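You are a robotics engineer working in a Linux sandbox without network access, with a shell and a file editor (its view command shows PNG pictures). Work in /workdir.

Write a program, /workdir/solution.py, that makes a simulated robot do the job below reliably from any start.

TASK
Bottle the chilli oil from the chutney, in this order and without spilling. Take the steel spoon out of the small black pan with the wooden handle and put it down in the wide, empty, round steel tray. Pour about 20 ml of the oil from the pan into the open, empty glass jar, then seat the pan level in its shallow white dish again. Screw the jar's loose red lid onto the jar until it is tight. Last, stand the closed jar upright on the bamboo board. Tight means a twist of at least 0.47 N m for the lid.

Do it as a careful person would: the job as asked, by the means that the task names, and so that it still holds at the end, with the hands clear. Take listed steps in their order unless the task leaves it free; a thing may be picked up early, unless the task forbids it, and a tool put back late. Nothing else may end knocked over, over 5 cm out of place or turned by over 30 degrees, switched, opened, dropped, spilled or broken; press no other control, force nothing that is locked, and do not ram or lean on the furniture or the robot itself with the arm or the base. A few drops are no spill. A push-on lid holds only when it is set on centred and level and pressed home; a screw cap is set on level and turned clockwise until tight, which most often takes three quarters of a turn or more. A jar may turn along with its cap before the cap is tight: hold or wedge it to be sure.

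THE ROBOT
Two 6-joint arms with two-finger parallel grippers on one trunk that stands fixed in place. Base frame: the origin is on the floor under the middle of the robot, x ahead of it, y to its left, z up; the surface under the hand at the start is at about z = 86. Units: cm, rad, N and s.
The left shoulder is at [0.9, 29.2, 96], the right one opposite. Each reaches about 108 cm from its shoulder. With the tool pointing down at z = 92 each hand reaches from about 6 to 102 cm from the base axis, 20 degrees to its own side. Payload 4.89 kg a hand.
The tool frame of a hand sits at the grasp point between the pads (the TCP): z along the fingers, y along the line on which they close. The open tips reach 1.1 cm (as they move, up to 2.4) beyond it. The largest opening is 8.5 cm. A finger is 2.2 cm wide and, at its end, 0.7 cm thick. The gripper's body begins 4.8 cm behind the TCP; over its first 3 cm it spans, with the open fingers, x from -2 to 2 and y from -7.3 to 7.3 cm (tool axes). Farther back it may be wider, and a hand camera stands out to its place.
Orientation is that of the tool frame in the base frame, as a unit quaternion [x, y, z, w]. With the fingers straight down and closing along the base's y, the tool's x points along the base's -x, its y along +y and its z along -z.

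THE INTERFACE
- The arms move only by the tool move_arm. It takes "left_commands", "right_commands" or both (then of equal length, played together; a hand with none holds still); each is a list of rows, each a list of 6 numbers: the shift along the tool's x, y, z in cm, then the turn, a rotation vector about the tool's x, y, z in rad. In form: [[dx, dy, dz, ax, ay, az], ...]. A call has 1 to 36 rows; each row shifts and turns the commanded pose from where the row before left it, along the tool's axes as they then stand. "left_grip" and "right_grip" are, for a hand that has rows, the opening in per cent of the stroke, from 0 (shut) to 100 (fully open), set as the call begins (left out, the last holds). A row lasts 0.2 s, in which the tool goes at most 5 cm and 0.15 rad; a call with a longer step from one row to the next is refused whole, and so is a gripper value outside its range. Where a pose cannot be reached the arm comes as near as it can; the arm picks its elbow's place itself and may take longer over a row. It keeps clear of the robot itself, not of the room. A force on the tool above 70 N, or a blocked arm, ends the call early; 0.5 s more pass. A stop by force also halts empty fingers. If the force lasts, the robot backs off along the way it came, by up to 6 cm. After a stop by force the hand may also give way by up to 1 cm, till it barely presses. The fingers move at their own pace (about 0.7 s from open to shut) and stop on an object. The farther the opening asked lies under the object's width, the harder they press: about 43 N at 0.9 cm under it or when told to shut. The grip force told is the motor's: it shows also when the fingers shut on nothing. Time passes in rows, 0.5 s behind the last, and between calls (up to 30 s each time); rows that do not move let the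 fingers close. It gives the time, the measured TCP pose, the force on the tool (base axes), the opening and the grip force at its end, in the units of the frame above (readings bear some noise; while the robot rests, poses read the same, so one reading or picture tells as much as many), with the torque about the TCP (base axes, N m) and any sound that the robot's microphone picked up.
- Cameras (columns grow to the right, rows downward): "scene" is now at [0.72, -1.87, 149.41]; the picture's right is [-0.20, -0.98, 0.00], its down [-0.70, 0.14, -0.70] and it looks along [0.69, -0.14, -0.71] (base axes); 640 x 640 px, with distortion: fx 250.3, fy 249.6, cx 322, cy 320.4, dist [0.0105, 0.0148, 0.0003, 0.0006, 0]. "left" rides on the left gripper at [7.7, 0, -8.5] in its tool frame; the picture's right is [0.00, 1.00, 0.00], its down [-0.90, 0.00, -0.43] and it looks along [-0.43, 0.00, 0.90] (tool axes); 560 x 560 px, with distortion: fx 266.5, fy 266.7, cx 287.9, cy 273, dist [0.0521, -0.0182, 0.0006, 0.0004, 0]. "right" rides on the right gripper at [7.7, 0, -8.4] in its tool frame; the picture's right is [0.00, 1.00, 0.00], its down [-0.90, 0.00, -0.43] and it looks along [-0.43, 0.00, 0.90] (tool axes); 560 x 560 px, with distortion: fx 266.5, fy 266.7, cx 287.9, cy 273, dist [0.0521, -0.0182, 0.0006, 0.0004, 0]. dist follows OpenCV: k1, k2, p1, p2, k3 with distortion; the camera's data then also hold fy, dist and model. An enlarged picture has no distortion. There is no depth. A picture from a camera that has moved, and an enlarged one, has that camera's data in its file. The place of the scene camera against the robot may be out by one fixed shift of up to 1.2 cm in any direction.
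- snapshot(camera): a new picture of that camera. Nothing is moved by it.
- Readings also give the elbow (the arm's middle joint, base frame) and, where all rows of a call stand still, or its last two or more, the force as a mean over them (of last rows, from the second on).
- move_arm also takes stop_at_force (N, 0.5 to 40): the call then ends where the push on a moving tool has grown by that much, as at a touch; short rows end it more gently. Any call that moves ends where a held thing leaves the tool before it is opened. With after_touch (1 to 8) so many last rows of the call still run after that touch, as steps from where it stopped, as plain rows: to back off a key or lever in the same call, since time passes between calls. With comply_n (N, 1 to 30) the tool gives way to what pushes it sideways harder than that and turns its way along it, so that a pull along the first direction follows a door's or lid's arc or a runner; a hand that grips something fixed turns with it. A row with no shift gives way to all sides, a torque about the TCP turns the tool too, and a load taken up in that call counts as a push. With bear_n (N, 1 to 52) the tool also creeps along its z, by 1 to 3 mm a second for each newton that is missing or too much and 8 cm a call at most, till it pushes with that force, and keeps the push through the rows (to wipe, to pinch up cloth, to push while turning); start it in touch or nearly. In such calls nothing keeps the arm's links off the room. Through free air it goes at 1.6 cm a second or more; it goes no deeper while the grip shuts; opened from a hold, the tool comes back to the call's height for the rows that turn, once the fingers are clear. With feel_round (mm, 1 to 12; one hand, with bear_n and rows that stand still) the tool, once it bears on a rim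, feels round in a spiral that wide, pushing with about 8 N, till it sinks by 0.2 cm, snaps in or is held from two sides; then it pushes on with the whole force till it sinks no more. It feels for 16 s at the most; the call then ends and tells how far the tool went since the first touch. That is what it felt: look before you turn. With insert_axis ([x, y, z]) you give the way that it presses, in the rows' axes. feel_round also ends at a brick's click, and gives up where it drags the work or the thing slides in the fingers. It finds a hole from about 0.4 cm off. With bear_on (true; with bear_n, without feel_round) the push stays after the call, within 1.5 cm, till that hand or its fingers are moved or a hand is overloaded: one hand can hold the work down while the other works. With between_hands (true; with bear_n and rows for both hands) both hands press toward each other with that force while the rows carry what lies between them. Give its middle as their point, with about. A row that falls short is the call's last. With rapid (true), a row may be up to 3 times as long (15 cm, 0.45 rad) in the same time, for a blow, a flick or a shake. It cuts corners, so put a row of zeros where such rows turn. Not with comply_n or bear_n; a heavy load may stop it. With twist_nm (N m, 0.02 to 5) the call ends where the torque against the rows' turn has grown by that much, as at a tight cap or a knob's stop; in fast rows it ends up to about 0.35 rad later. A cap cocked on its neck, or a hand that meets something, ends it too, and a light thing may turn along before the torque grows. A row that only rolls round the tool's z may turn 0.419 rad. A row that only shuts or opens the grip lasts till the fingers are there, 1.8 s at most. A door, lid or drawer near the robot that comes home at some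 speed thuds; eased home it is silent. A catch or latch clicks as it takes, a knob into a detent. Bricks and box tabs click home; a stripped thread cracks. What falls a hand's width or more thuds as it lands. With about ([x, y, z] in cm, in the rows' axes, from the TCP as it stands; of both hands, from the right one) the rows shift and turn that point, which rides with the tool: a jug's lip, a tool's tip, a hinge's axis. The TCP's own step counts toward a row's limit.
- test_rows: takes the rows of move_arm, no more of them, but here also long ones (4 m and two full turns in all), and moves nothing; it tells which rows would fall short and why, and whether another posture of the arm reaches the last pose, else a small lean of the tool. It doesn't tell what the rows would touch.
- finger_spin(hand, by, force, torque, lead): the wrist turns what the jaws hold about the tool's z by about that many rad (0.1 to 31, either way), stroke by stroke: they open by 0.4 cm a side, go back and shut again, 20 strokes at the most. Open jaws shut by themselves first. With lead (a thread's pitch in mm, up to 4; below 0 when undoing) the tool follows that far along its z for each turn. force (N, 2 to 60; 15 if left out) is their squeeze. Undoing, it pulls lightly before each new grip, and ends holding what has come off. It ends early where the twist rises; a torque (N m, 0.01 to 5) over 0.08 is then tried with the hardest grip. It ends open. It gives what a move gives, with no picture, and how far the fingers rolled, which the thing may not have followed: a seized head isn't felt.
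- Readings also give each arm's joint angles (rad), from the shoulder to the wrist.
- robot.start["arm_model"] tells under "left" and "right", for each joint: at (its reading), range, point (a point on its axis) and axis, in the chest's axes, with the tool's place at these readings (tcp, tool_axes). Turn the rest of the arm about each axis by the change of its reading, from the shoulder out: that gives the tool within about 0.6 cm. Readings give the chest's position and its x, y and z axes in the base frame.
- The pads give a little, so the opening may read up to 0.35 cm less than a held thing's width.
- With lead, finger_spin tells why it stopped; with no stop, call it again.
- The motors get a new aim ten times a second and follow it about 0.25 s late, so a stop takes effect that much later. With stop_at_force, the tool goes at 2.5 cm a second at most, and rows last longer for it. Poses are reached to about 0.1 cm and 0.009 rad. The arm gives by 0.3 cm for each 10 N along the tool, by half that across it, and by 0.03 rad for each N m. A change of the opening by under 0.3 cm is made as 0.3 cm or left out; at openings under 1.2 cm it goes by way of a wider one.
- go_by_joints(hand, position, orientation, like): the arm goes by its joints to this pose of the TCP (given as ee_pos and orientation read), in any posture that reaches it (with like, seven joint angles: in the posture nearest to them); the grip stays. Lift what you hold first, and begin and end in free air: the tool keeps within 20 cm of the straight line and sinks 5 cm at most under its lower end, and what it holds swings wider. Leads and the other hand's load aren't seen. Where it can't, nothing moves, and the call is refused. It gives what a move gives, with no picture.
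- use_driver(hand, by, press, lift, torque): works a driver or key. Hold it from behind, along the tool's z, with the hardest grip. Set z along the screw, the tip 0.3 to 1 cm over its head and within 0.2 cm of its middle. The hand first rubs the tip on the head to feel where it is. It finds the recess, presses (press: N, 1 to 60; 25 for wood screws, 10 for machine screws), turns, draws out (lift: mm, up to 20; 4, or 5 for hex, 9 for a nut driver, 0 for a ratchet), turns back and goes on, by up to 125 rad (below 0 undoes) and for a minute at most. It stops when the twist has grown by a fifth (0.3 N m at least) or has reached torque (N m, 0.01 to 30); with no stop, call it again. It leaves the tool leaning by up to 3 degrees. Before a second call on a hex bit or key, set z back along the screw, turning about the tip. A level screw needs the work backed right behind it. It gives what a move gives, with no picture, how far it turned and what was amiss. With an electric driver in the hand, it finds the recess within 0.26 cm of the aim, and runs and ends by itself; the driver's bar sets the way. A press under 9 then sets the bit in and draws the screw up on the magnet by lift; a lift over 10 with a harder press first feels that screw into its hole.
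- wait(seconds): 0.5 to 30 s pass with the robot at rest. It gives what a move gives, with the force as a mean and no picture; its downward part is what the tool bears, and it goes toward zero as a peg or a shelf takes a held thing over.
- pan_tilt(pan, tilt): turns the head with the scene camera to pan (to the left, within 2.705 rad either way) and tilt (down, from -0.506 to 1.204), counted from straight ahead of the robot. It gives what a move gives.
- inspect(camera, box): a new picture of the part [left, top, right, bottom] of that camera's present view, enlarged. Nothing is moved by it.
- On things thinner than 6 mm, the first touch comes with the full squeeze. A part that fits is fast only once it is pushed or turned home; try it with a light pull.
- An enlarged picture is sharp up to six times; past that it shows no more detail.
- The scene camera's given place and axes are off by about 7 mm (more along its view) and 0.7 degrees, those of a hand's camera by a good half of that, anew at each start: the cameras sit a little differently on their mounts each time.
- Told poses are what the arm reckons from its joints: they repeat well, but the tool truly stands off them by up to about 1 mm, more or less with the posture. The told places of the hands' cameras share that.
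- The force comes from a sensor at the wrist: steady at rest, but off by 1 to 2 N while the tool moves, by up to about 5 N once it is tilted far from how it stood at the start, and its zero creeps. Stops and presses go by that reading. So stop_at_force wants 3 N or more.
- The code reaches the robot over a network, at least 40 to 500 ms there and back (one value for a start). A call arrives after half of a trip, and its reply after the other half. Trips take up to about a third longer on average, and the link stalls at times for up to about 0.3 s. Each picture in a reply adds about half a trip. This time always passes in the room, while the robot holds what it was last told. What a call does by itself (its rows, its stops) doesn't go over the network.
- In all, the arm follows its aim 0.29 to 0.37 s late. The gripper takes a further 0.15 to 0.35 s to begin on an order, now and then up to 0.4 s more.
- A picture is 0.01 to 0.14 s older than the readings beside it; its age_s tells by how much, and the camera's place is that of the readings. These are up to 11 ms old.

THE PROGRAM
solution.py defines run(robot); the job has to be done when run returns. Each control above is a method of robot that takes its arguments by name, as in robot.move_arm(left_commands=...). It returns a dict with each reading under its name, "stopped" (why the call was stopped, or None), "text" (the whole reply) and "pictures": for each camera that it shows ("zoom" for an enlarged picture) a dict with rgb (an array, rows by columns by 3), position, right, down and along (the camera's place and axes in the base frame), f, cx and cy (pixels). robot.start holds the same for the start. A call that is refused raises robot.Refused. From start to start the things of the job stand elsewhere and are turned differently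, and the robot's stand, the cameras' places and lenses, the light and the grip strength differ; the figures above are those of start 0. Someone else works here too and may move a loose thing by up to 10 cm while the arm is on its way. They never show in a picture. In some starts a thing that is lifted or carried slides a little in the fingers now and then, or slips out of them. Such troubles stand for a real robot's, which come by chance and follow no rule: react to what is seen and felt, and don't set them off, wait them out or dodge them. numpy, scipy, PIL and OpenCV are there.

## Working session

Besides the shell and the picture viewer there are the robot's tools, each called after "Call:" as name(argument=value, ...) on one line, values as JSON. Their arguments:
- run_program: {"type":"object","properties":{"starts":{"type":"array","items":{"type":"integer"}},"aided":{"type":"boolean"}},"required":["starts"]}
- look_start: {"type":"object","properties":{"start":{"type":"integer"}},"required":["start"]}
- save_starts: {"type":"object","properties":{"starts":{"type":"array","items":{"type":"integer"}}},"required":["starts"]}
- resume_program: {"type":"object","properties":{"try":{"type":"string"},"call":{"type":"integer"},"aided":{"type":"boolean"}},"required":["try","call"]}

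Start 0 reads:
t: 0.0
left_ee_pos: [35.33, 15.86, 128.47]
left_orientation: [0.001, 1.0, 0.0, 0.0]
left_force: [0.0, 0.0, 0.0]
left_ft_torque: [0.0, 0.0, 0.0]
left_width: 8.52
left_grasp_force: 0.1
left_joint angles: [0.379, -0.218, 0.0, 1.391, 1.173, 1.571, 0.377]
left_elbow: [-2.79, 44.8, 137.5]
right_ee_pos: [41.48, -22.98, 126.96]
right_orientation: [0.0, 1.0, 0.0, 0.0]
right_force: [0.0, 0.0, 0.0]
right_ft_torque: [0.0, 0.0, 0.0]
right_width: 8.52
right_grasp_force: 0.0
right_joint angles: [0.154, -0.209, 0.0, 1.426, 1.218, 1.571, 0.154]
right_elbow: [-2.8, -42.69, 137.6]
chest position: [-0.01, -0.01, 96.01]
chest axes: [[1.0, -0.0002, 0.0], [0.0002, 1.0, 0.0], [0.0, 0.0, 1.0]]
head pan, tilt: [-0.197, 0.792]
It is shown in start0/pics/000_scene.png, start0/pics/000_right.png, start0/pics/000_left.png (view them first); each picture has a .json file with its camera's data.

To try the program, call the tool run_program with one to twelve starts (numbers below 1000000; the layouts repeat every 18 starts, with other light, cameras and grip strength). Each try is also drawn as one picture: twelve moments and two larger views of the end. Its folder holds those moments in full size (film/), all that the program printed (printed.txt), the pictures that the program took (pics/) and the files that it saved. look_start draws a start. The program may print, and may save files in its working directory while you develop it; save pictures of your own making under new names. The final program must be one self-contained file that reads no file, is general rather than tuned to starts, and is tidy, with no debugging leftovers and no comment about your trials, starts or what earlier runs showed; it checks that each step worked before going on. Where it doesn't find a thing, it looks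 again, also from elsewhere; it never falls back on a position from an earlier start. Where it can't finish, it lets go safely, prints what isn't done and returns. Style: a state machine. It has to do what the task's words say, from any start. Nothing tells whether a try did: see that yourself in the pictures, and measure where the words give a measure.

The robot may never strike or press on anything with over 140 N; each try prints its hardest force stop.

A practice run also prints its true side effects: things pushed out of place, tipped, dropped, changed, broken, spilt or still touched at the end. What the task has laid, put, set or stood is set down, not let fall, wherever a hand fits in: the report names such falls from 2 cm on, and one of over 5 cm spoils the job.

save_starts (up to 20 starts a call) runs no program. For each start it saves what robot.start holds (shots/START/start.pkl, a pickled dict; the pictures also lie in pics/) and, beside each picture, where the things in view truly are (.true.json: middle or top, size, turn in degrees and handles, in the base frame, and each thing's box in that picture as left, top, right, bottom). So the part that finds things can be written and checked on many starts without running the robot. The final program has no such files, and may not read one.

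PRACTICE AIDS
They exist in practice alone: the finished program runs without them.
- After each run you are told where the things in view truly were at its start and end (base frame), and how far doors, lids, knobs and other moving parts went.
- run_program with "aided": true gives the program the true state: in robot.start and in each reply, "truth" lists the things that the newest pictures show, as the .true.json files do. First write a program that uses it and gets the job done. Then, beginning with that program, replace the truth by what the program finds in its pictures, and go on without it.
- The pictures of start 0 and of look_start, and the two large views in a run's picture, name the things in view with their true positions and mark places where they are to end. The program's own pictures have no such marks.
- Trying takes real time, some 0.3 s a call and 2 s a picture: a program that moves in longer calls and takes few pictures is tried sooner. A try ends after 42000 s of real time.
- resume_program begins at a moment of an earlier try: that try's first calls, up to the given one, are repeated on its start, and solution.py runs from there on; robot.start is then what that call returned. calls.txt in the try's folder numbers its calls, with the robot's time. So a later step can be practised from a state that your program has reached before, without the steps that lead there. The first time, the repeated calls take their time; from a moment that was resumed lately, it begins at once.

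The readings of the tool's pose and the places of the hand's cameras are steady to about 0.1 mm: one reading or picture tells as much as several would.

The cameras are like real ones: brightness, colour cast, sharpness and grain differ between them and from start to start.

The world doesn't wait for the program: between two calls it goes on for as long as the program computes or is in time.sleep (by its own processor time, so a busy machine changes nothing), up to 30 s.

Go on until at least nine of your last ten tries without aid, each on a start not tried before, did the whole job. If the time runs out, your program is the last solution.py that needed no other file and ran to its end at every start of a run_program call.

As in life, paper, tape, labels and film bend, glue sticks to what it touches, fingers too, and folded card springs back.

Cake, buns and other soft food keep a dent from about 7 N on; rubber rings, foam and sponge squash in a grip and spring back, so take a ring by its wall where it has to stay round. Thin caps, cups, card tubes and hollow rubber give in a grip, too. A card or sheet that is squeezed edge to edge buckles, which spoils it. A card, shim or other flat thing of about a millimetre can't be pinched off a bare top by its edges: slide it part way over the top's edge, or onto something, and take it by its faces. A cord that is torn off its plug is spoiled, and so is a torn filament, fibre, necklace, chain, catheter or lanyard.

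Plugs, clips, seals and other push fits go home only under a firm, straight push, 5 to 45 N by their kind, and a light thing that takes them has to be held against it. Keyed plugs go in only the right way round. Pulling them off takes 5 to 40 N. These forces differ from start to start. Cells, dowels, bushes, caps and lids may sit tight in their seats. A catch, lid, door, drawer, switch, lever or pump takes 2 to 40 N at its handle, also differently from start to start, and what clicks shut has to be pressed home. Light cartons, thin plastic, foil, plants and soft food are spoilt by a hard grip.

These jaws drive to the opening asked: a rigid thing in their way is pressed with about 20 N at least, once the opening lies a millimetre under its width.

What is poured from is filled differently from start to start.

```bash
cd /workdir; ls -laR . | head -50; for f in start0/pics/*.json; do echo $f; cat $f; echo; done; nproc; free -g; python3 -c "import cv2, numpy, scipy; print(cv2.__version__, numpy.__version__, scipy.__version__)"; pip list 2>/dev/null
```

```text
.:
total 16
drwxr-xr-x  4 agent agent 4096 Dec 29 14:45 .
drwxr-xr-x 22 root  root  4096 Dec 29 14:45 ..
drwxr-xr-x  2 agent agent 4096 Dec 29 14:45 pics
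drwxr-xr-x  3 agent agent 4096 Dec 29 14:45 start0

./pics:
total 8
drwxr-xr-x 2 agent agent 4096 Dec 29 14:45 .
drwxr-xr-x 4 agent agent 4096 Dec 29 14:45 ..

./start0:
total 12
drwxr-xr-x 3 agent agent 4096 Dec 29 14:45 .
drwxr-xr-x 4 agent agent 4096 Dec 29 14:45 ..
drwxr-xr-x 2 agent agent 4096 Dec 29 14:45 pics

./start0/pics:
total 1308
drwxr-xr-x 2 agent agent   4096 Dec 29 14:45 .
drwxr-xr-x 3 agent agent   4096 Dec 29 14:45 ..
-rw-r--r-- 1 agent agent    272 Jan  1  1970 000_left.json
-rw-r--r-- 1 agent agent 379178 Jan  1  1970 000_left.png
-rw-r--r-- 1 agent agent    273 Jan  1  1970 000_right.json
-rw-r--r-- 1 agent agent 392959 Jan  1  1970 000_right.png
-rw-r--r-- 1 agent agent    272 Jan  1  1970 000_scene.json
-rw-r--r-- 1 agent agent 543475 Jan  1  1970 000_scene.png
start0/pics/000_left.json
{"position": [27.68, 15.88, 136.92], "right": [0.0029, 1.0, -0.0008], "down": [0.9026, -0.0022, 0.4304], "along": [0.4304, -0.002, -0.9026], "f": 266.5, "cx": 287.9, "cy": 273.0, "fy": 266.7, "dist": [0.0521, -0.0182, 0.0006, 0.0004, 0], "model": "radial", "age_s": 0.096}
start0/pics/000_right.json
{"position": [33.89, -22.9, 135.42], "right": [0.0004, 1.0, -0.0005], "down": [0.9021, -0.0001, 0.4315], "along": [0.4315, -0.0007, -0.9021], "f": 266.5, "cx": 287.9, "cy": 273.0, "fy": 266.7, "dist": [0.0521, -0.0182, 0.0006, 0.0004, 0], "model": "radial", "age_s": 0.095}
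start0/pics/000_scene.json
{"position": [0.72, -1.87, 149.41], "right": [-0.197, -0.9804, 0.0], "down": [-0.6983, 0.1403, -0.7019], "along": [0.6882, -0.1383, -0.7122], "f": 250.3, "cx": 322.0, "cy": 320.4, "fy": 249.6, "dist": [0.0105, 0.0148, 0.0003, 0.0006, 0], "model": "radial", "age_s": 0.076}
2
               total        used        free      shared  buff/cache   available
Mem:               3           0           3           0           0           3
Swap:              0           0           0
4.12.0 2.3.5 1.16.1
```

View /workdir/start0/pics/000_scene.png

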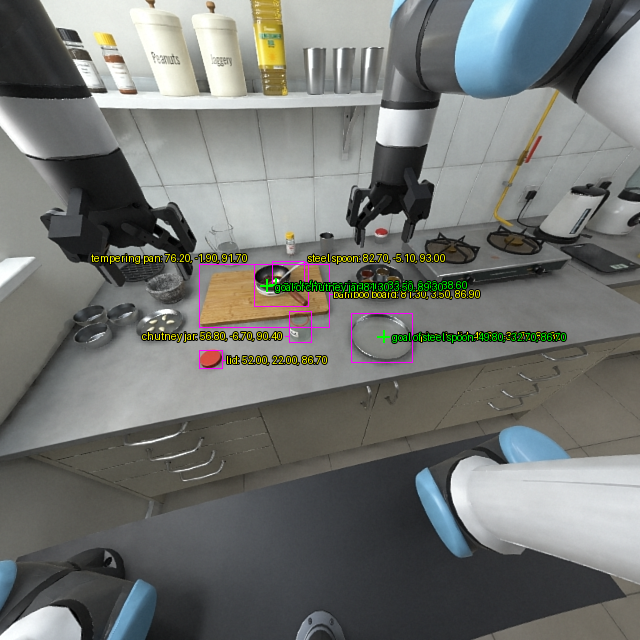

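View /workdir/start0/pics/000_right.png

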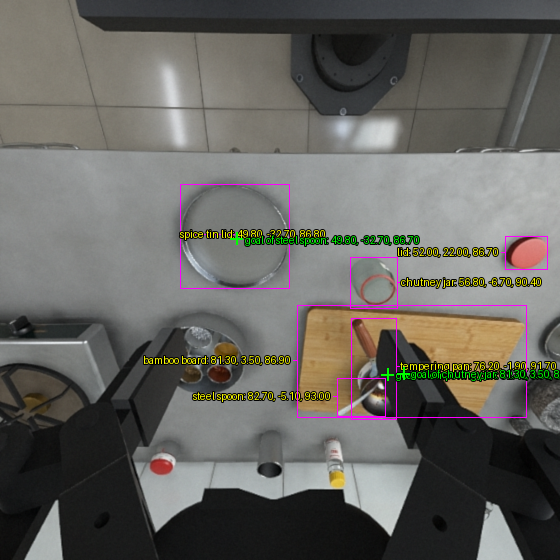

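View /workdir/start0/pics/000_left.png

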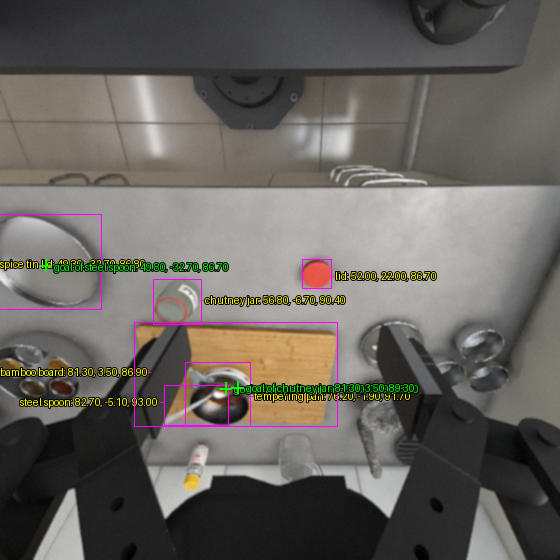

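Call:
save_starts(starts=[0,1,2,3,4,5,6,7,8,9,10,11,12,13,14,15,16,17])

```text
shots/0: start.pkl, pics/000_scene.true.json, pics/000_right.true.json, pics/000_left.true.json
shots/1: start.pkl, pics/000_scene.true.json, pics/000_right.true.json, pics/000_left.true.json
shots/2: start.pkl, pics/000_scene.true.json, pics/000_right.true.json, pics/000_left.true.json
shots/3: start.pkl, pics/000_scene.true.json, pics/000_right.true.json, pics/000_left.true.json
shots/4: start.pkl, pics/000_scene.true.json, pics/000_right.true.json, pics/000_left.true.json
shots/5: start.pkl, pics/000_scene.true.json, pics/000_right.true.json, pics/000_left.true.json
shots/6: start.pkl, pics/000_scene.true.json, pics/000_right.true.json, pics/000_left.true.json
shots/7: start.pkl, pics/000_scene.true.json, pics/000_right.true.json, pics/000_left.true.json
shots/8: start.pkl, pics/000_scene.true.json, pics/000_right.true.json, pics/000_left.true.json
shots/9: start.pkl, pics/000_scene.true.json, pics/000_right.true.json, pics/000_left.true.json
shots/10: start.pkl, pics/000_scene.true.json, pics/000_right.true.json, pics/000_left.true.json
shots/11: start.pkl, pics/000_scene.true.json, pics/000_right.true.json, pics/000_left.true.json
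shots/12: start.pkl, pics/000_scene.true.json, pics/000_right.true.json, pics/000_left.true.json
shots/13: start.pkl, pics/000_scene.true.json, pics/000_right.true.json, pics/000_left.true.json
shots/14: start.pkl, pics/000_scene.true.json, pics/000_right.true.json, pics/000_left.true.json
shots/15: start.pkl, pics/000_scene.true.json, pics/000_right.true.json, pics/000_left.true.json
shots/16: start.pkl, pics/000_scene.true.json, pics/000_right.true.json, pics/000_left.true.json
shots/17: start.pkl, pics/000_scene.true.json, pics/000_right.true.json, pics/000_left.true.json
```

```bash
cd /workdir; python3 -c "
import json,pickle
for s in range(18):
    d=pickle.load(open(f'shots/{s}/start.pkl','rb'))
    print('==',s,d['left_ee_pos'],d['right_ee_pos'],d['head pan, tilt'],d['pictures']['scene']['position'], d['pictures']['scene']['f'],d['pictures']['left']['f'], d['chest position'])
    seen={}
    for c in ['scene','left','right']:
        for t in json.load(open(f'shots/{s}/pics/000_{c}.true.json'))['things']:
            seen[t['name']]=t
    for n,t in sorted(seen.items()):
        t=dict(t); t.pop('box',None); t.pop('name')
        print('  ',n,t)
"
python3 -c "
from PIL import Image
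for k in range(3):
    im=Image.new('RGB',(1920,1280))
    for i in range(6):
        im.paste(Image.open(f'/workdir/shots/{k*6+i}/pics/000_scene.png'),((i%3)*640,(i//3)*640))
    im.save(f'/tmp/m{k}.png')
"
```

```text
== 0 [35.33, 15.86, 128.47] [41.48, -22.98, 126.96] [-0.197, 0.792] [  0.72  -1.87 149.41] 250.3 266.5 [-0.01, -0.01, 96.01]
   bamboo board {'centre': [81.3, 3.5, 86.9], 'size': [46.0, 31.0, 1.8], 'yaw': -94.0, 'tilt': 0, 'foot_top_z': [86.0, 87.8]}
   chutney jar {'centre': [56.8, -6.7, 90.4], 'size': [7.2, 7.2, 8.8], 'yaw': -156.0, 'tilt': 0, 'foot_top_z': [86.0, 94.8]}
   dish {'top': [82.4, 0.3, 88.6], 'size': [9.4, 9.4], 'yaw': -90.0}
   lid {'centre': [52.0, 22.0, 86.7], 'size': [6.1, 6.1, 1.5], 'yaw': -90.0, 'tilt': 0, 'foot_top_z': [86.0, 87.5]}
   spice tin lid {'centre': [49.8, -32.7, 86.8], 'size': [19.9, 19.9, 1.6], 'yaw': -68.0, 'tilt': 0, 'foot_top_z': [86.0, 87.6]}
   steel spoon {'centre': [82.7, -5.1, 93.0], 'size': [16.5, 3.7, 4.8], 'yaw': -84.0, 'tilt': 16, 'foot_top_z': [88.5, 97.6]}
   tempering pan {'centre': [76.2, -1.9, 91.7], 'size': [17.6, 26.5, 6.2], 'yaw': -90.0, 'tilt': 0, 'foot_top_z': [88.6, 94.8], 'handles': [[67.6, -7.7, 93.5]]}
== 1 [50.02, 25.23, 120.69] [36.05, -14.37, 127.28] [-0.051, 0.688] [  1.49  -0.51 150.44] 303.4 266.5 [0.01, 0.02, 95.99]
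   bamboo board {'centre': [86.3, 8.5, 86.9], 'size': [46.0, 31.0, 1.8], 'yaw': -94.0, 'tilt': 0, 'foot_top_z': [86.0, 87.8]}
   chutney jar {'centre': [59.5, 4.8, 90.4], 'size': [7.2, 7.2, 8.8], 'yaw': 25.0, 'tilt': 0, 'foot_top_z': [86.0, 94.8]}
   dish {'top': [87.4, 5.4, 88.6], 'size': [9.4, 9.4], 'yaw': -90.0}
   lid {'centre': [57.0, 27.0, 86.7], 'size': [6.1, 6.1, 1.5], 'yaw': -90.0, 'tilt': 0, 'foot_top_z': [86.0, 87.5]}
   spice tin lid {'centre': [52.7, -18.6, 86.8], 'size': [19.9, 19.9, 1.6], 'yaw': 157.0, 'tilt': 0, 'foot_top_z': [86.0, 87.6]}
   steel spoon {'centre': [87.7, 0.0, 93.0], 'size': [16.5, 3.7, 4.8], 'yaw': -84.0, 'tilt': 16, 'foot_top_z': [88.5, 97.6]}
   tempering pan {'centre': [81.2, 3.1, 91.7], 'size': [17.6, 26.5, 6.2], 'yaw': -90.0, 'tilt': 0, 'foot_top_z': [88.6, 94.8], 'handles': [[72.6, -2.7, 93.5]]}
== 2 [36.27, 13.74, 128.31] [41.35, -23.08, 128.09] [-0.169, 0.744] [  1.06  -1.65 149.88] 252.5 266.5 [-0.0, 0.0, 95.99]
   bamboo board {'centre': [81.3, 3.5, 86.9], 'size': [46.0, 31.0, 1.8], 'yaw': -94.0, 'tilt': 0, 'foot_top_z': [86.0, 87.8]}
   chutney jar {'centre': [56.1, -10.1, 90.4], 'size': [7.2, 7.2, 8.8], 'yaw': 21.0, 'tilt': 0, 'foot_top_z': [86.0, 94.8]}
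   dish {'top': [82.4, 0.3, 88.6], 'size': [9.4, 9.4], 'yaw': -90.0}
   lid {'centre': [52.0, 22.0, 86.7], 'size': [6.1, 6.1, 1.5], 'yaw': -90.0, 'tilt': 0, 'foot_top_z': [86.0, 87.5]}
   spice tin lid {'centre': [45.6, -28.0, 86.8], 'size': [19.9, 19.9, 1.6], 'yaw': 83.0, 'tilt': 0, 'foot_top_z': [86.0, 87.6]}
   steel spoon {'centre': [82.7, -5.1, 93.0], 'size': [16.5, 3.7, 4.8], 'yaw': -84.0, 'tilt': 16, 'foot_top_z': [88.5, 97.6]}
   tempering pan {'centre': [76.2, -1.9, 91.7], 'size': [17.6, 26.5, 6.2], 'yaw': -90.0, 'tilt': 0, 'foot_top_z': [88.6, 94.8], 'handles': [[67.6, -7.7, 93.5]]}
== 3 [45.65, 12.9, 121.57] [35.62, -15.35, 128.83] [-0.208, 0.756] [  0.93  -2.01 149.77] 304.0 266.5 [0.0, -0.0, 95.98]
   bamboo board {'centre': [81.3, -1.5, 86.9], 'size': [46.0, 31.0, 1.8], 'yaw': -94.0, 'tilt': 0, 'foot_top_z': [86.0, 87.8]}
   chutney jar {'centre': [49.6, -2.9, 90.4], 'size': [7.2, 7.2, 8.8], 'yaw': 134.0, 'tilt': 0, 'foot_top_z': [86.0, 94.8]}
   dish {'top': [82.4, -4.6, 88.6], 'size': [9.4, 9.4], 'yaw': -90.0}
   lid {'centre': [52.0, 17.0, 86.7], 'size': [6.1, 6.1, 1.5], 'yaw': -90.0, 'tilt': 0, 'foot_top_z': [86.0, 87.5]}
   spice tin lid {'centre': [46.2, -32.8, 86.8], 'size': [19.9, 19.9, 1.6], 'yaw': 164.0, 'tilt': 0, 'foot_top_z': [86.0, 87.6]}
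   steel spoon {'centre': [82.7, -10.0, 93.0], 'size': [16.5, 3.7, 4.8], 'yaw': -84.0, 'tilt': 16, 'foot_top_z': [88.5, 97.6]}
   tempering pan {'centre': [76.2, -6.9, 91.7], 'size': [17.6, 26.5, 6.2], 'yaw': -90.0, 'tilt': 0, 'foot_top_z': [88.6, 94.8], 'handles': [[67.6, -12.7, 93.5]]}
== 4 [44.78, 15.76, 124.01] [43.18, -19.58, 127.31] [-0.215, 0.716] [  1.12  -2.12 150.16] 302.7 266.5 [0.0, -0.0, 96.0]
   bamboo board {'centre': [81.3, 3.5, 86.9], 'size': [46.0, 31.0, 1.8], 'yaw': -94.0, 'tilt': 0, 'foot_top_z': [86.0, 87.8]}
   chutney jar {'centre': [39.3, 4.6, 90.4], 'size': [7.2, 7.2, 8.8], 'yaw': -72.0, 'tilt': 0, 'foot_top_z': [86.0, 94.8]}
   dish {'top': [82.4, 0.3, 88.6], 'size': [9.4, 9.4], 'yaw': -90.0}
   lid {'centre': [52.0, 22.0, 86.7], 'size': [6.1, 6.1, 1.5], 'yaw': -90.0, 'tilt': 0, 'foot_top_z': [86.0, 87.5]}
   spice tin lid {'centre': [53.0, -35.3, 86.8], 'size': [19.9, 19.9, 1.6], 'yaw': 93.0, 'tilt': 0, 'foot_top_z': [86.0, 87.6]}
   steel spoon {'centre': [82.7, -5.1, 93.0], 'size': [16.5, 3.7, 4.8], 'yaw': -84.0, 'tilt': 16, 'foot_top_z': [88.5, 97.6]}
   tempering pan {'centre': [76.2, -1.9, 91.7], 'size': [17.6, 26.5, 6.2], 'yaw': -90.0, 'tilt': 0, 'foot_top_z': [88.6, 94.8], 'handles': [[67.6, -7.7, 93.5]]}
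== 5 [50.31, 24.83, 119.45] [43.23, -19.51, 125.79] [-0.206, 0.84] [  0.41  -1.89 148.96] 303.7 266.5 [-0.0, 0.02, 96.01]
   bamboo board {'centre': [81.3, 3.5, 86.9], 'size': [46.0, 31.0, 1.8], 'yaw': -94.0, 'tilt': 0, 'foot_top_z': [86.0, 87.8]}
   chutney jar {'centre': [40.7, 18.1, 90.4], 'size': [7.2, 7.2, 8.8], 'yaw': 110.0, 'tilt': 0, 'foot_top_z': [86.0, 94.8]}
   dish {'top': [82.4, 0.3, 88.6], 'size': [9.4, 9.4], 'yaw': -90.0}
   garlic clove {'centre': [72.5, 43.0, 87.0], 'size': [2.7, 1.5, 1.1], 'yaw': 94.0, 'tilt': 0, 'foot_top_z': [86.4, 87.5]}
   lid {'centre': [52.0, 22.0, 86.7], 'size': [6.1, 6.1, 1.5], 'yaw': -90.0, 'tilt': 0, 'foot_top_z': [86.0, 87.5]}
   small steel plate {'centre': [71.0, 40.5, 86.8], 'size': [14.4, 14.0, 1.6], 'yaw': -90.0, 'tilt': 0, 'foot_top_z': [86.0, 87.6]}
   spice tin lid {'centre': [46.3, -28.5, 86.8], 'size': [19.9, 19.9, 1.6], 'yaw': 123.0, 'tilt': 0, 'foot_top_z': [86.0, 87.6]}
   steel spoon {'centre': [82.7, -5.1, 93.0], 'size': [16.5, 3.7, 4.8], 'yaw': -84.0, 'tilt': 16, 'foot_top_z': [88.5, 97.6]}
   tempering pan {'centre': [76.2, -1.9, 91.7], 'size': [17.6, 26.5, 6.2], 'yaw': -90.0, 'tilt': 0, 'foot_top_z': [88.6, 94.8], 'handles': [[67.6, -7.7, 93.5]]}
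== 6 [52.16, 20.49, 118.91] [37.19, -11.1, 127.71] [-0.117, 0.735] [  1.18  -1.15 149.97] 232.8 266.5 [0.02, 0.01, 95.99]
   bamboo board {'centre': [86.3, 8.5, 86.9], 'size': [46.0, 31.0, 1.8], 'yaw': -94.0, 'tilt': 0, 'foot_top_z': [86.0, 87.8]}
   chutney jar {'centre': [61.3, 7.3, 90.4], 'size': [7.2, 7.2, 8.8], 'yaw': -66.0, 'tilt': 0, 'foot_top_z': [86.0, 94.8]}
   dish {'top': [87.4, 5.3, 88.6], 'size': [9.4, 9.4], 'yaw': -90.0}
   lid {'centre': [57.0, 27.0, 86.7], 'size': [6.1, 6.1, 1.5], 'yaw': -90.0, 'tilt': 0, 'foot_top_z': [86.0, 87.5]}
   spice tin lid {'centre': [51.4, -31.6, 86.8], 'size': [19.9, 19.9, 1.6], 'yaw': -15.0, 'tilt': 0, 'foot_top_z': [86.0, 87.6]}
   steel spoon {'centre': [87.7, -0.1, 93.0], 'size': [16.5, 3.7, 4.8], 'yaw': -84.0, 'tilt': 16, 'foot_top_z': [88.5, 97.6]}
   tempering pan {'centre': [81.2, 3.1, 91.7], 'size': [17.6, 26.5, 6.2], 'yaw': -90.0, 'tilt': 0, 'foot_top_z': [88.6, 94.8], 'handles': [[72.6, -2.7, 93.5]]}
== 7 [50.54, 24.19, 123.56] [42.97, -20.06, 124.88] [0.052, 0.955] [ -0.21   0.44 147.95] 247.2 266.5 [0.0, 0.0, 96.03]
   bamboo board {'centre': [76.3, 3.5, 86.9], 'size': [46.0, 31.0, 1.8], 'yaw': -94.0, 'tilt': 0, 'foot_top_z': [86.0, 87.8]}
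   chutney jar {'centre': [34.1, 3.0, 90.4], 'size': [7.2, 7.2, 8.8], 'yaw': -87.0, 'tilt': 0, 'foot_top_z': [86.0, 94.8]}
   dish {'top': [77.4, 0.3, 88.6], 'size': [9.4, 9.4], 'yaw': -90.0}
   garlic clove {'centre': [67.5, 43.1, 87.0], 'size': [2.7, 1.5, 1.1], 'yaw': 94.0, 'tilt': 0, 'foot_top_z': [86.4, 87.5]}
   lid {'centre': [47.0, 22.0, 86.7], 'size': [6.1, 6.1, 1.5], 'yaw': -90.0, 'tilt': 0, 'foot_top_z': [86.0, 87.5]}
   small steel plate {'centre': [66.0, 40.5, 86.8], 'size': [14.4, 14.0, 1.6], 'yaw': -90.0, 'tilt': 0, 'foot_top_z': [86.0, 87.6]}
   spice tin lid {'centre': [41.0, -16.4, 86.8], 'size': [19.9, 19.9, 1.6], 'yaw': 114.0, 'tilt': 0, 'foot_top_z': [86.0, 87.6]}
   steel spoon {'centre': [77.7, -5.0, 93.0], 'size': [16.5, 3.7, 4.8], 'yaw': -84.0, 'tilt': 16, 'foot_top_z': [88.5, 97.6]}
   tempering pan {'centre': [71.2, -1.9, 91.7], 'size': [17.6, 26.5, 6.2], 'yaw': -90.0, 'tilt': 0, 'foot_top_z': [88.6, 94.8], 'handles': [[62.6, -7.7, 93.5]]}
== 8 [43.74, 18.23, 124.96] [34.88, -16.99, 128.83] [-0.133, 0.77] [  0.97  -1.26 149.63] 277.2 266.5 [-0.02, 0.01, 96.0]
   bamboo board {'centre': [81.3, 3.5, 86.9], 'size': [46.0, 31.0, 1.8], 'yaw': -94.0, 'tilt': 0, 'foot_top_z': [86.0, 87.8]}
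   chutney jar {'centre': [48.7, -9.3, 90.4], 'size': [7.2, 7.2, 8.8], 'yaw': 92.0, 'tilt': 0, 'foot_top_z': [86.0, 94.8]}
   dish {'top': [82.4, 0.4, 88.6], 'size': [9.4, 9.4], 'yaw': -90.0}
   lid {'centre': [52.0, 22.0, 86.7], 'size': [6.1, 6.1, 1.5], 'yaw': -90.0, 'tilt': 0, 'foot_top_z': [86.0, 87.5]}
   spice tin lid {'centre': [48.7, -27.9, 86.8], 'size': [19.9, 19.9, 1.6], 'yaw': -79.0, 'tilt': 0, 'foot_top_z': [86.0, 87.6]}
   steel spoon {'centre': [82.7, -5.0, 93.0], 'size': [16.5, 3.7, 4.8], 'yaw': -84.0, 'tilt': 16, 'foot_top_z': [88.5, 97.6]}
   tempering pan {'centre': [76.2, -1.9, 91.7], 'size': [17.6, 26.5, 6.2], 'yaw': -90.0, 'tilt': 0, 'foot_top_z': [88.6, 94.8], 'handles': [[67.6, -7.7, 93.5]]}
== 9 [42.18, 21.73, 125.54] [45.27, -14.24, 119.47] [-0.253, 0.845] [  0.3   -2.31 148.92] 269.6 266.5 [0.0, -0.01, 96.0]
   bamboo board {'centre': [76.3, 3.5, 86.9], 'size': [46.0, 31.0, 1.8], 'yaw': -94.0, 'tilt': 0, 'foot_top_z': [86.0, 87.8]}
   chutney jar {'centre': [34.2, 16.1, 90.4], 'size': [7.2, 7.2, 8.8], 'yaw': 77.0, 'tilt': 0, 'foot_top_z': [86.0, 94.8]}
   dish {'top': [77.4, 0.4, 88.6], 'size': [9.4, 9.4], 'yaw': -90.0}
   lid {'centre': [47.0, 22.0, 86.7], 'size': [6.1, 6.1, 1.5], 'yaw': -90.0, 'tilt': 0, 'foot_top_z': [86.0, 87.5]}
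   spice tin lid {'centre': [45.0, -41.4, 86.8], 'size': [19.9, 19.9, 1.6], 'yaw': -114.0, 'tilt': 0, 'foot_top_z': [86.0, 87.6]}
   steel spoon {'centre': [77.7, -5.0, 93.0], 'size': [16.5, 3.7, 4.8], 'yaw': -84.0, 'tilt': 16, 'foot_top_z': [88.5, 97.6]}
   tempering pan {'centre': [71.2, -1.9, 91.7], 'size': [17.6, 26.5, 6.2], 'yaw': -90.0, 'tilt': 0, 'foot_top_z': [88.6, 94.8], 'handles': [[62.6, -7.7, 93.5]]}
== 10 [52.26, 20.21, 118.69] [35.86, -14.86, 128.48] [-0.281, 0.857] [  0.15  -2.52 148.82] 232.8 266.5 [-0.01, 0.0, 96.0]
   bamboo board {'centre': [81.3, 3.5, 86.9], 'size': [46.0, 31.0, 1.8], 'yaw': -94.0, 'tilt': 0, 'foot_top_z': [86.0, 87.8]}
   chutney jar {'centre': [53.4, -2.9, 90.4], 'size': [7.2, 7.2, 8.8], 'yaw': -28.0, 'tilt': 0, 'foot_top_z': [86.0, 94.8]}
   dish {'top': [82.4, 0.4, 88.6], 'size': [9.4, 9.4], 'yaw': -90.0}
   garlic clove {'centre': [72.5, 43.1, 87.0], 'size': [2.7, 1.5, 1.1], 'yaw': 94.0, 'tilt': 0, 'foot_top_z': [86.4, 87.5]}
   lid {'centre': [52.0, 22.0, 86.7], 'size': [6.1, 6.1, 1.5], 'yaw': -90.0, 'tilt': 0, 'foot_top_z': [86.0, 87.5]}
   small steel plate {'centre': [71.0, 40.5, 86.8], 'size': [14.4, 14.0, 1.6], 'yaw': -90.0, 'tilt': 0, 'foot_top_z': [86.0, 87.6]}
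   spice tin lid {'centre': [49.9, -39.0, 86.8], 'size': [19.9, 19.9, 1.6], 'yaw': -23.0, 'tilt': 0, 'foot_top_z': [86.0, 87.6]}
   steel spoon {'centre': [82.7, -5.0, 93.0], 'size': [16.5, 3.7, 4.8], 'yaw': -84.0, 'tilt': 16, 'foot_top_z': [88.5, 97.6]}
   tempering pan {'centre': [76.2, -1.9, 91.7], 'size': [17.6, 26.5, 6.2], 'yaw': -90.0, 'tilt': 0, 'foot_top_z': [88.6, 94.8], 'handles': [[67.6, -7.7, 93.5]]}
== 11 [49.1, 27.05, 122.71] [45.21, -14.5, 123.04] [-0.176, 0.892] [ 1.200e-01 -1.570e+00  1.485e+02] 255.0 266.5 [-0.02, -0.02, 95.99]
   bamboo board {'centre': [86.3, 3.5, 86.9], 'size': [46.0, 31.0, 1.8], 'yaw': -94.0, 'tilt': 0, 'foot_top_z': [86.0, 87.8]}
   chutney jar {'centre': [43.8, 9.6, 90.4], 'size': [7.2, 7.2, 8.8], 'yaw': -144.0, 'tilt': 0, 'foot_top_z': [86.0, 94.8]}
   dish {'top': [87.4, 0.3, 88.6], 'size': [9.4, 9.4], 'yaw': -90.0}
   garlic clove {'centre': [73.2, 39.2, 87.0], 'size': [2.7, 1.5, 1.1], 'yaw': -142.0, 'tilt': 0, 'foot_top_z': [86.4, 87.5]}
   lid {'centre': [57.0, 22.0, 86.7], 'size': [6.1, 6.1, 1.5], 'yaw': -90.0, 'tilt': 0, 'foot_top_z': [86.0, 87.5]}
   spice tin lid {'centre': [47.7, -13.0, 86.8], 'size': [19.9, 19.9, 1.6], 'yaw': 93.0, 'tilt': 0, 'foot_top_z': [86.0, 87.6]}
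   steel spoon {'centre': [87.7, -5.1, 93.0], 'size': [16.5, 3.7, 4.8], 'yaw': -84.0, 'tilt': 16, 'foot_top_z': [88.5, 97.6]}
   tempering pan {'centre': [81.2, -1.9, 91.7], 'size': [17.6, 26.5, 6.2], 'yaw': -90.0, 'tilt': 0, 'foot_top_z': [88.6, 94.8], 'handles': [[72.6, -7.7, 93.5]]}
== 12 [48.64, 27.88, 122.16] [46.29, -10.2, 120.2] [-0.195, 0.792] [  0.73  -1.86 149.42] 301.5 266.5 [-0.01, -0.01, 96.0]
   bamboo board {'centre': [76.3, 8.5, 86.9], 'size': [46.0, 31.0, 1.8], 'yaw': -94.0, 'tilt': 0, 'foot_top_z': [86.0, 87.8]}
   chutney jar {'centre': [36.6, 13.4, 90.4], 'size': [7.2, 7.2, 8.8], 'yaw': -116.0, 'tilt': 0, 'foot_top_z': [86.0, 94.8]}
   dish {'top': [77.4, 5.3, 88.6], 'size': [9.4, 9.4], 'yaw': -90.0}
   garlic clove {'centre': [67.5, 48.1, 87.0], 'size': [2.7, 1.5, 1.1], 'yaw': 94.0, 'tilt': 0, 'foot_top_z': [86.4, 87.5]}
   lid {'centre': [47.0, 27.0, 86.7], 'size': [6.1, 6.1, 1.5], 'yaw': -90.0, 'tilt': 0, 'foot_top_z': [86.0, 87.5]}
   small steel plate {'centre': [66.0, 45.5, 86.8], 'size': [14.4, 14.0, 1.6], 'yaw': -90.0, 'tilt': 0, 'foot_top_z': [86.0, 87.6]}
   spice tin lid {'centre': [40.0, -32.6, 86.8], 'size': [19.9, 19.9, 1.6], 'yaw': -17.0, 'tilt': 0, 'foot_top_z': [86.0, 87.6]}
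   steel spoon {'centre': [77.7, 0.0, 93.0], 'size': [16.5, 3.7, 4.8], 'yaw': -84.0, 'tilt': 16, 'foot_top_z': [88.5, 97.6]}
   tempering pan {'centre': [71.2, 3.1, 91.7], 'size': [17.6, 26.5, 6.2], 'yaw': -90.0, 'tilt': 0, 'foot_top_z': [88.6, 94.8], 'handles': [[62.6, -2.7, 93.5]]}
   turmeric cup {'centre': [69.2, -31.1, 88.2], 'size': [5.4, 5.4, 3.6], 'yaw': -90.0, 'tilt': 0, 'foot_top_z': [86.4, 90.0]}
== 13 [36.45, 13.35, 128.17] [35.42, -15.75, 127.41] [-0.321, 0.737] [  0.75  -3.11 149.96] 294.2 266.5 [-0.0, -0.0, 96.0]
   bamboo board {'centre': [76.3, -1.5, 86.9], 'size': [46.0, 31.0, 1.8], 'yaw': -94.0, 'tilt': 0, 'foot_top_z': [86.0, 87.8]}
   chutney jar {'centre': [45.6, -4.5, 90.4], 'size': [7.2, 7.2, 8.8], 'yaw': 136.0, 'tilt': 0, 'foot_top_z': [86.0, 94.8]}
   dish {'top': [77.4, -4.6, 88.6], 'size': [9.4, 9.4], 'yaw': -90.0}
   lid {'centre': [47.0, 17.0, 86.7], 'size': [6.1, 6.1, 1.5], 'yaw': -90.0, 'tilt': 0, 'foot_top_z': [86.0, 87.5]}
   spice tin lid {'centre': [47.1, -47.5, 86.8], 'size': [19.9, 19.9, 1.6], 'yaw': -80.0, 'tilt': 0, 'foot_top_z': [86.0, 87.6]}
   steel spoon {'centre': [77.7, -10.0, 93.0], 'size': [16.5, 3.7, 4.8], 'yaw': -84.0, 'tilt': 16, 'foot_top_z': [88.5, 97.6]}
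   tempering pan {'centre': [71.2, -6.9, 91.7], 'size': [17.6, 26.5, 6.2], 'yaw': -90.0, 'tilt': 0, 'foot_top_z': [88.6, 94.8], 'handles': [[62.6, -12.7, 93.5]]}
== 14 [42.1, 21.93, 125.55] [45.85, -12.18, 120.16] [0.113, 0.773] [  0.97   1.09 149.59] 295.6 266.5 [0.02, -0.01, 96.0]
   bamboo board {'centre': [86.3, 8.5, 86.9], 'size': [46.0, 31.0, 1.8], 'yaw': -94.0, 'tilt': 0, 'foot_top_z': [86.0, 87.8]}
   chutney jar {'centre': [54.0, 9.2, 90.4], 'size': [7.2, 7.2, 8.8], 'yaw': -100.0, 'tilt': 0, 'foot_top_z': [86.0, 94.8]}
   dish {'top': [87.4, 5.4, 88.6], 'size': [9.4, 9.4], 'yaw': -90.0}
   lid {'centre': [57.0, 27.0, 86.7], 'size': [6.1, 6.1, 1.5], 'yaw': -90.0, 'tilt': 0, 'foot_top_z': [86.0, 87.5]}
   spice tin lid {'centre': [48.5, -11.6, 86.8], 'size': [19.9, 19.9, 1.6], 'yaw': 3.0, 'tilt': 0, 'foot_top_z': [86.0, 87.6]}
   steel spoon {'centre': [87.7, 0.0, 93.0], 'size': [16.5, 3.7, 4.8], 'yaw': -84.0, 'tilt': 16, 'foot_top_z': [88.5, 97.6]}
   tempering pan {'centre': [81.2, 3.1, 91.7], 'size': [17.6, 26.5, 6.2], 'yaw': -90.0, 'tilt': 0, 'foot_top_z': [88.6, 94.8], 'handles': [[72.6, -2.7, 93.5]]}
== 15 [43.28, 19.4, 125.38] [44.23, -17.17, 121.6] [-0.234, 0.789] [  0.67  -2.22 149.44] 319.0 266.5 [0.0, 0.01, 95.98]
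   bamboo board {'centre': [81.3, 3.5, 86.9], 'size': [46.0, 31.0, 1.8], 'yaw': -94.0, 'tilt': 0, 'foot_top_z': [86.0, 87.8]}
   chutney jar {'centre': [53.2, -8.0, 90.4], 'size': [7.2, 7.2, 8.8], 'yaw': 145.0, 'tilt': 0, 'foot_top_z': [86.0, 94.8]}
   dish {'top': [82.4, 0.4, 88.6], 'size': [9.4, 9.4], 'yaw': -90.0}
   lid {'centre': [52.0, 22.0, 86.7], 'size': [6.1, 6.1, 1.5], 'yaw': -90.0, 'tilt': 0, 'foot_top_z': [86.0, 87.5]}
   spice tin lid {'centre': [46.0, -33.8, 86.8], 'size': [19.9, 19.9, 1.6], 'yaw': -63.0, 'tilt': 0, 'foot_top_z': [86.0, 87.6]}
   steel spoon {'centre': [82.7, -5.0, 93.0], 'size': [16.5, 3.7, 4.8], 'yaw': -84.0, 'tilt': 16, 'foot_top_z': [88.5, 97.6]}
   tempering pan {'centre': [76.2, -1.9, 91.7], 'size': [17.6, 26.5, 6.2], 'yaw': -90.0, 'tilt': 0, 'foot_top_z': [88.6, 94.8], 'handles': [[67.6, -7.7, 93.5]]}
== 16 [41.12, 23.57, 127.57] [43.01, -19.93, 127.03] [0.047, 0.929] [-1.0000e-02  4.1000e-01  1.4818e+02] 258.8 266.5 [-0.01, 0.01, 96.0]
   bamboo board {'centre': [76.3, 8.5, 86.9], 'size': [46.0, 31.0, 1.8], 'yaw': -94.0, 'tilt': 0, 'foot_top_z': [86.0, 87.8]}
   chutney jar {'centre': [39.6, -1.5, 90.4], 'size': [7.2, 7.2, 8.8], 'yaw': 85.0, 'tilt': 0, 'foot_top_z': [86.0, 94.8]}
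   dish {'top': [77.4, 5.3, 88.6], 'size': [9.4, 9.4], 'yaw': -90.0}
   lid {'centre': [47.0, 27.0, 86.7], 'size': [6.1, 6.1, 1.5], 'yaw': -90.0, 'tilt': 0, 'foot_top_z': [86.0, 87.5]}
   spice tin lid {'centre': [43.8, -20.0, 86.8], 'size': [19.9, 19.9, 1.6], 'yaw': 14.0, 'tilt': 0, 'foot_top_z': [86.0, 87.6]}
   steel spoon {'centre': [77.7, 0.0, 93.0], 'size': [16.5, 3.7, 4.8], 'yaw': -84.0, 'tilt': 16, 'foot_top_z': [88.5, 97.6]}
   tempering pan {'centre': [71.2, 3.1, 91.7], 'size': [17.6, 26.5, 6.2], 'yaw': -90.0, 'tilt': 0, 'foot_top_z': [88.6, 94.8], 'handles': [[62.6, -2.7, 93.5]]}
== 17 [52.96, 18.4, 119.86] [41.42, -23.11, 128.07] [-0.202, 0.878] [  0.18  -1.79 148.63] 303.3 266.5 [0.01, 0.0, 95.99]
   bamboo board {'centre': [81.3, 3.5, 86.9], 'size': [46.0, 31.0, 1.8], 'yaw': -94.0, 'tilt': 0, 'foot_top_z': [86.0, 87.8]}
   chutney jar {'centre': [50.2, -7.5, 90.4], 'size': [7.2, 7.2, 8.8], 'yaw': 114.0, 'tilt': 0, 'foot_top_z': [86.0, 94.8]}
   dish {'top': [82.4, 0.3, 88.6], 'size': [9.4, 9.4], 'yaw': -90.0}
   garlic clove {'centre': [74.0, 39.9, 87.0], 'size': [2.7, 1.5, 1.1], 'yaw': 2.0, 'tilt': 0, 'foot_top_z': [86.4, 87.5]}
   lid {'centre': [52.0, 22.0, 86.7], 'size': [6.1, 6.1, 1.5], 'yaw': -90.0, 'tilt': 0, 'foot_top_z': [86.0, 87.5]}
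   small steel plate {'centre': [71.0, 40.5, 86.8], 'size': [14.4, 14.0, 1.6], 'yaw': -90.0, 'tilt': 0, 'foot_top_z': [86.0, 87.6]}
   spice tin lid {'centre': [43.0, -29.1, 86.8], 'size': [19.9, 19.9, 1.6], 'yaw': -175.0, 'tilt': 0, 'foot_top_z': [86.0, 87.6]}
   steel spoon {'centre': [82.7, -5.1, 93.0], 'size': [16.5, 3.7, 4.8], 'yaw': -84.0, 'tilt': 16, 'foot_top_z': [88.5, 97.6]}
   tempering pan {'centre': [76.2, -1.9, 91.7], 'size': [17.6, 26.5, 6.2], 'yaw': -90.0, 'tilt': 0, 'foot_top_z': [88.6, 94.8], 'handles': [[67.6, -7.7, 93.5]]}
```

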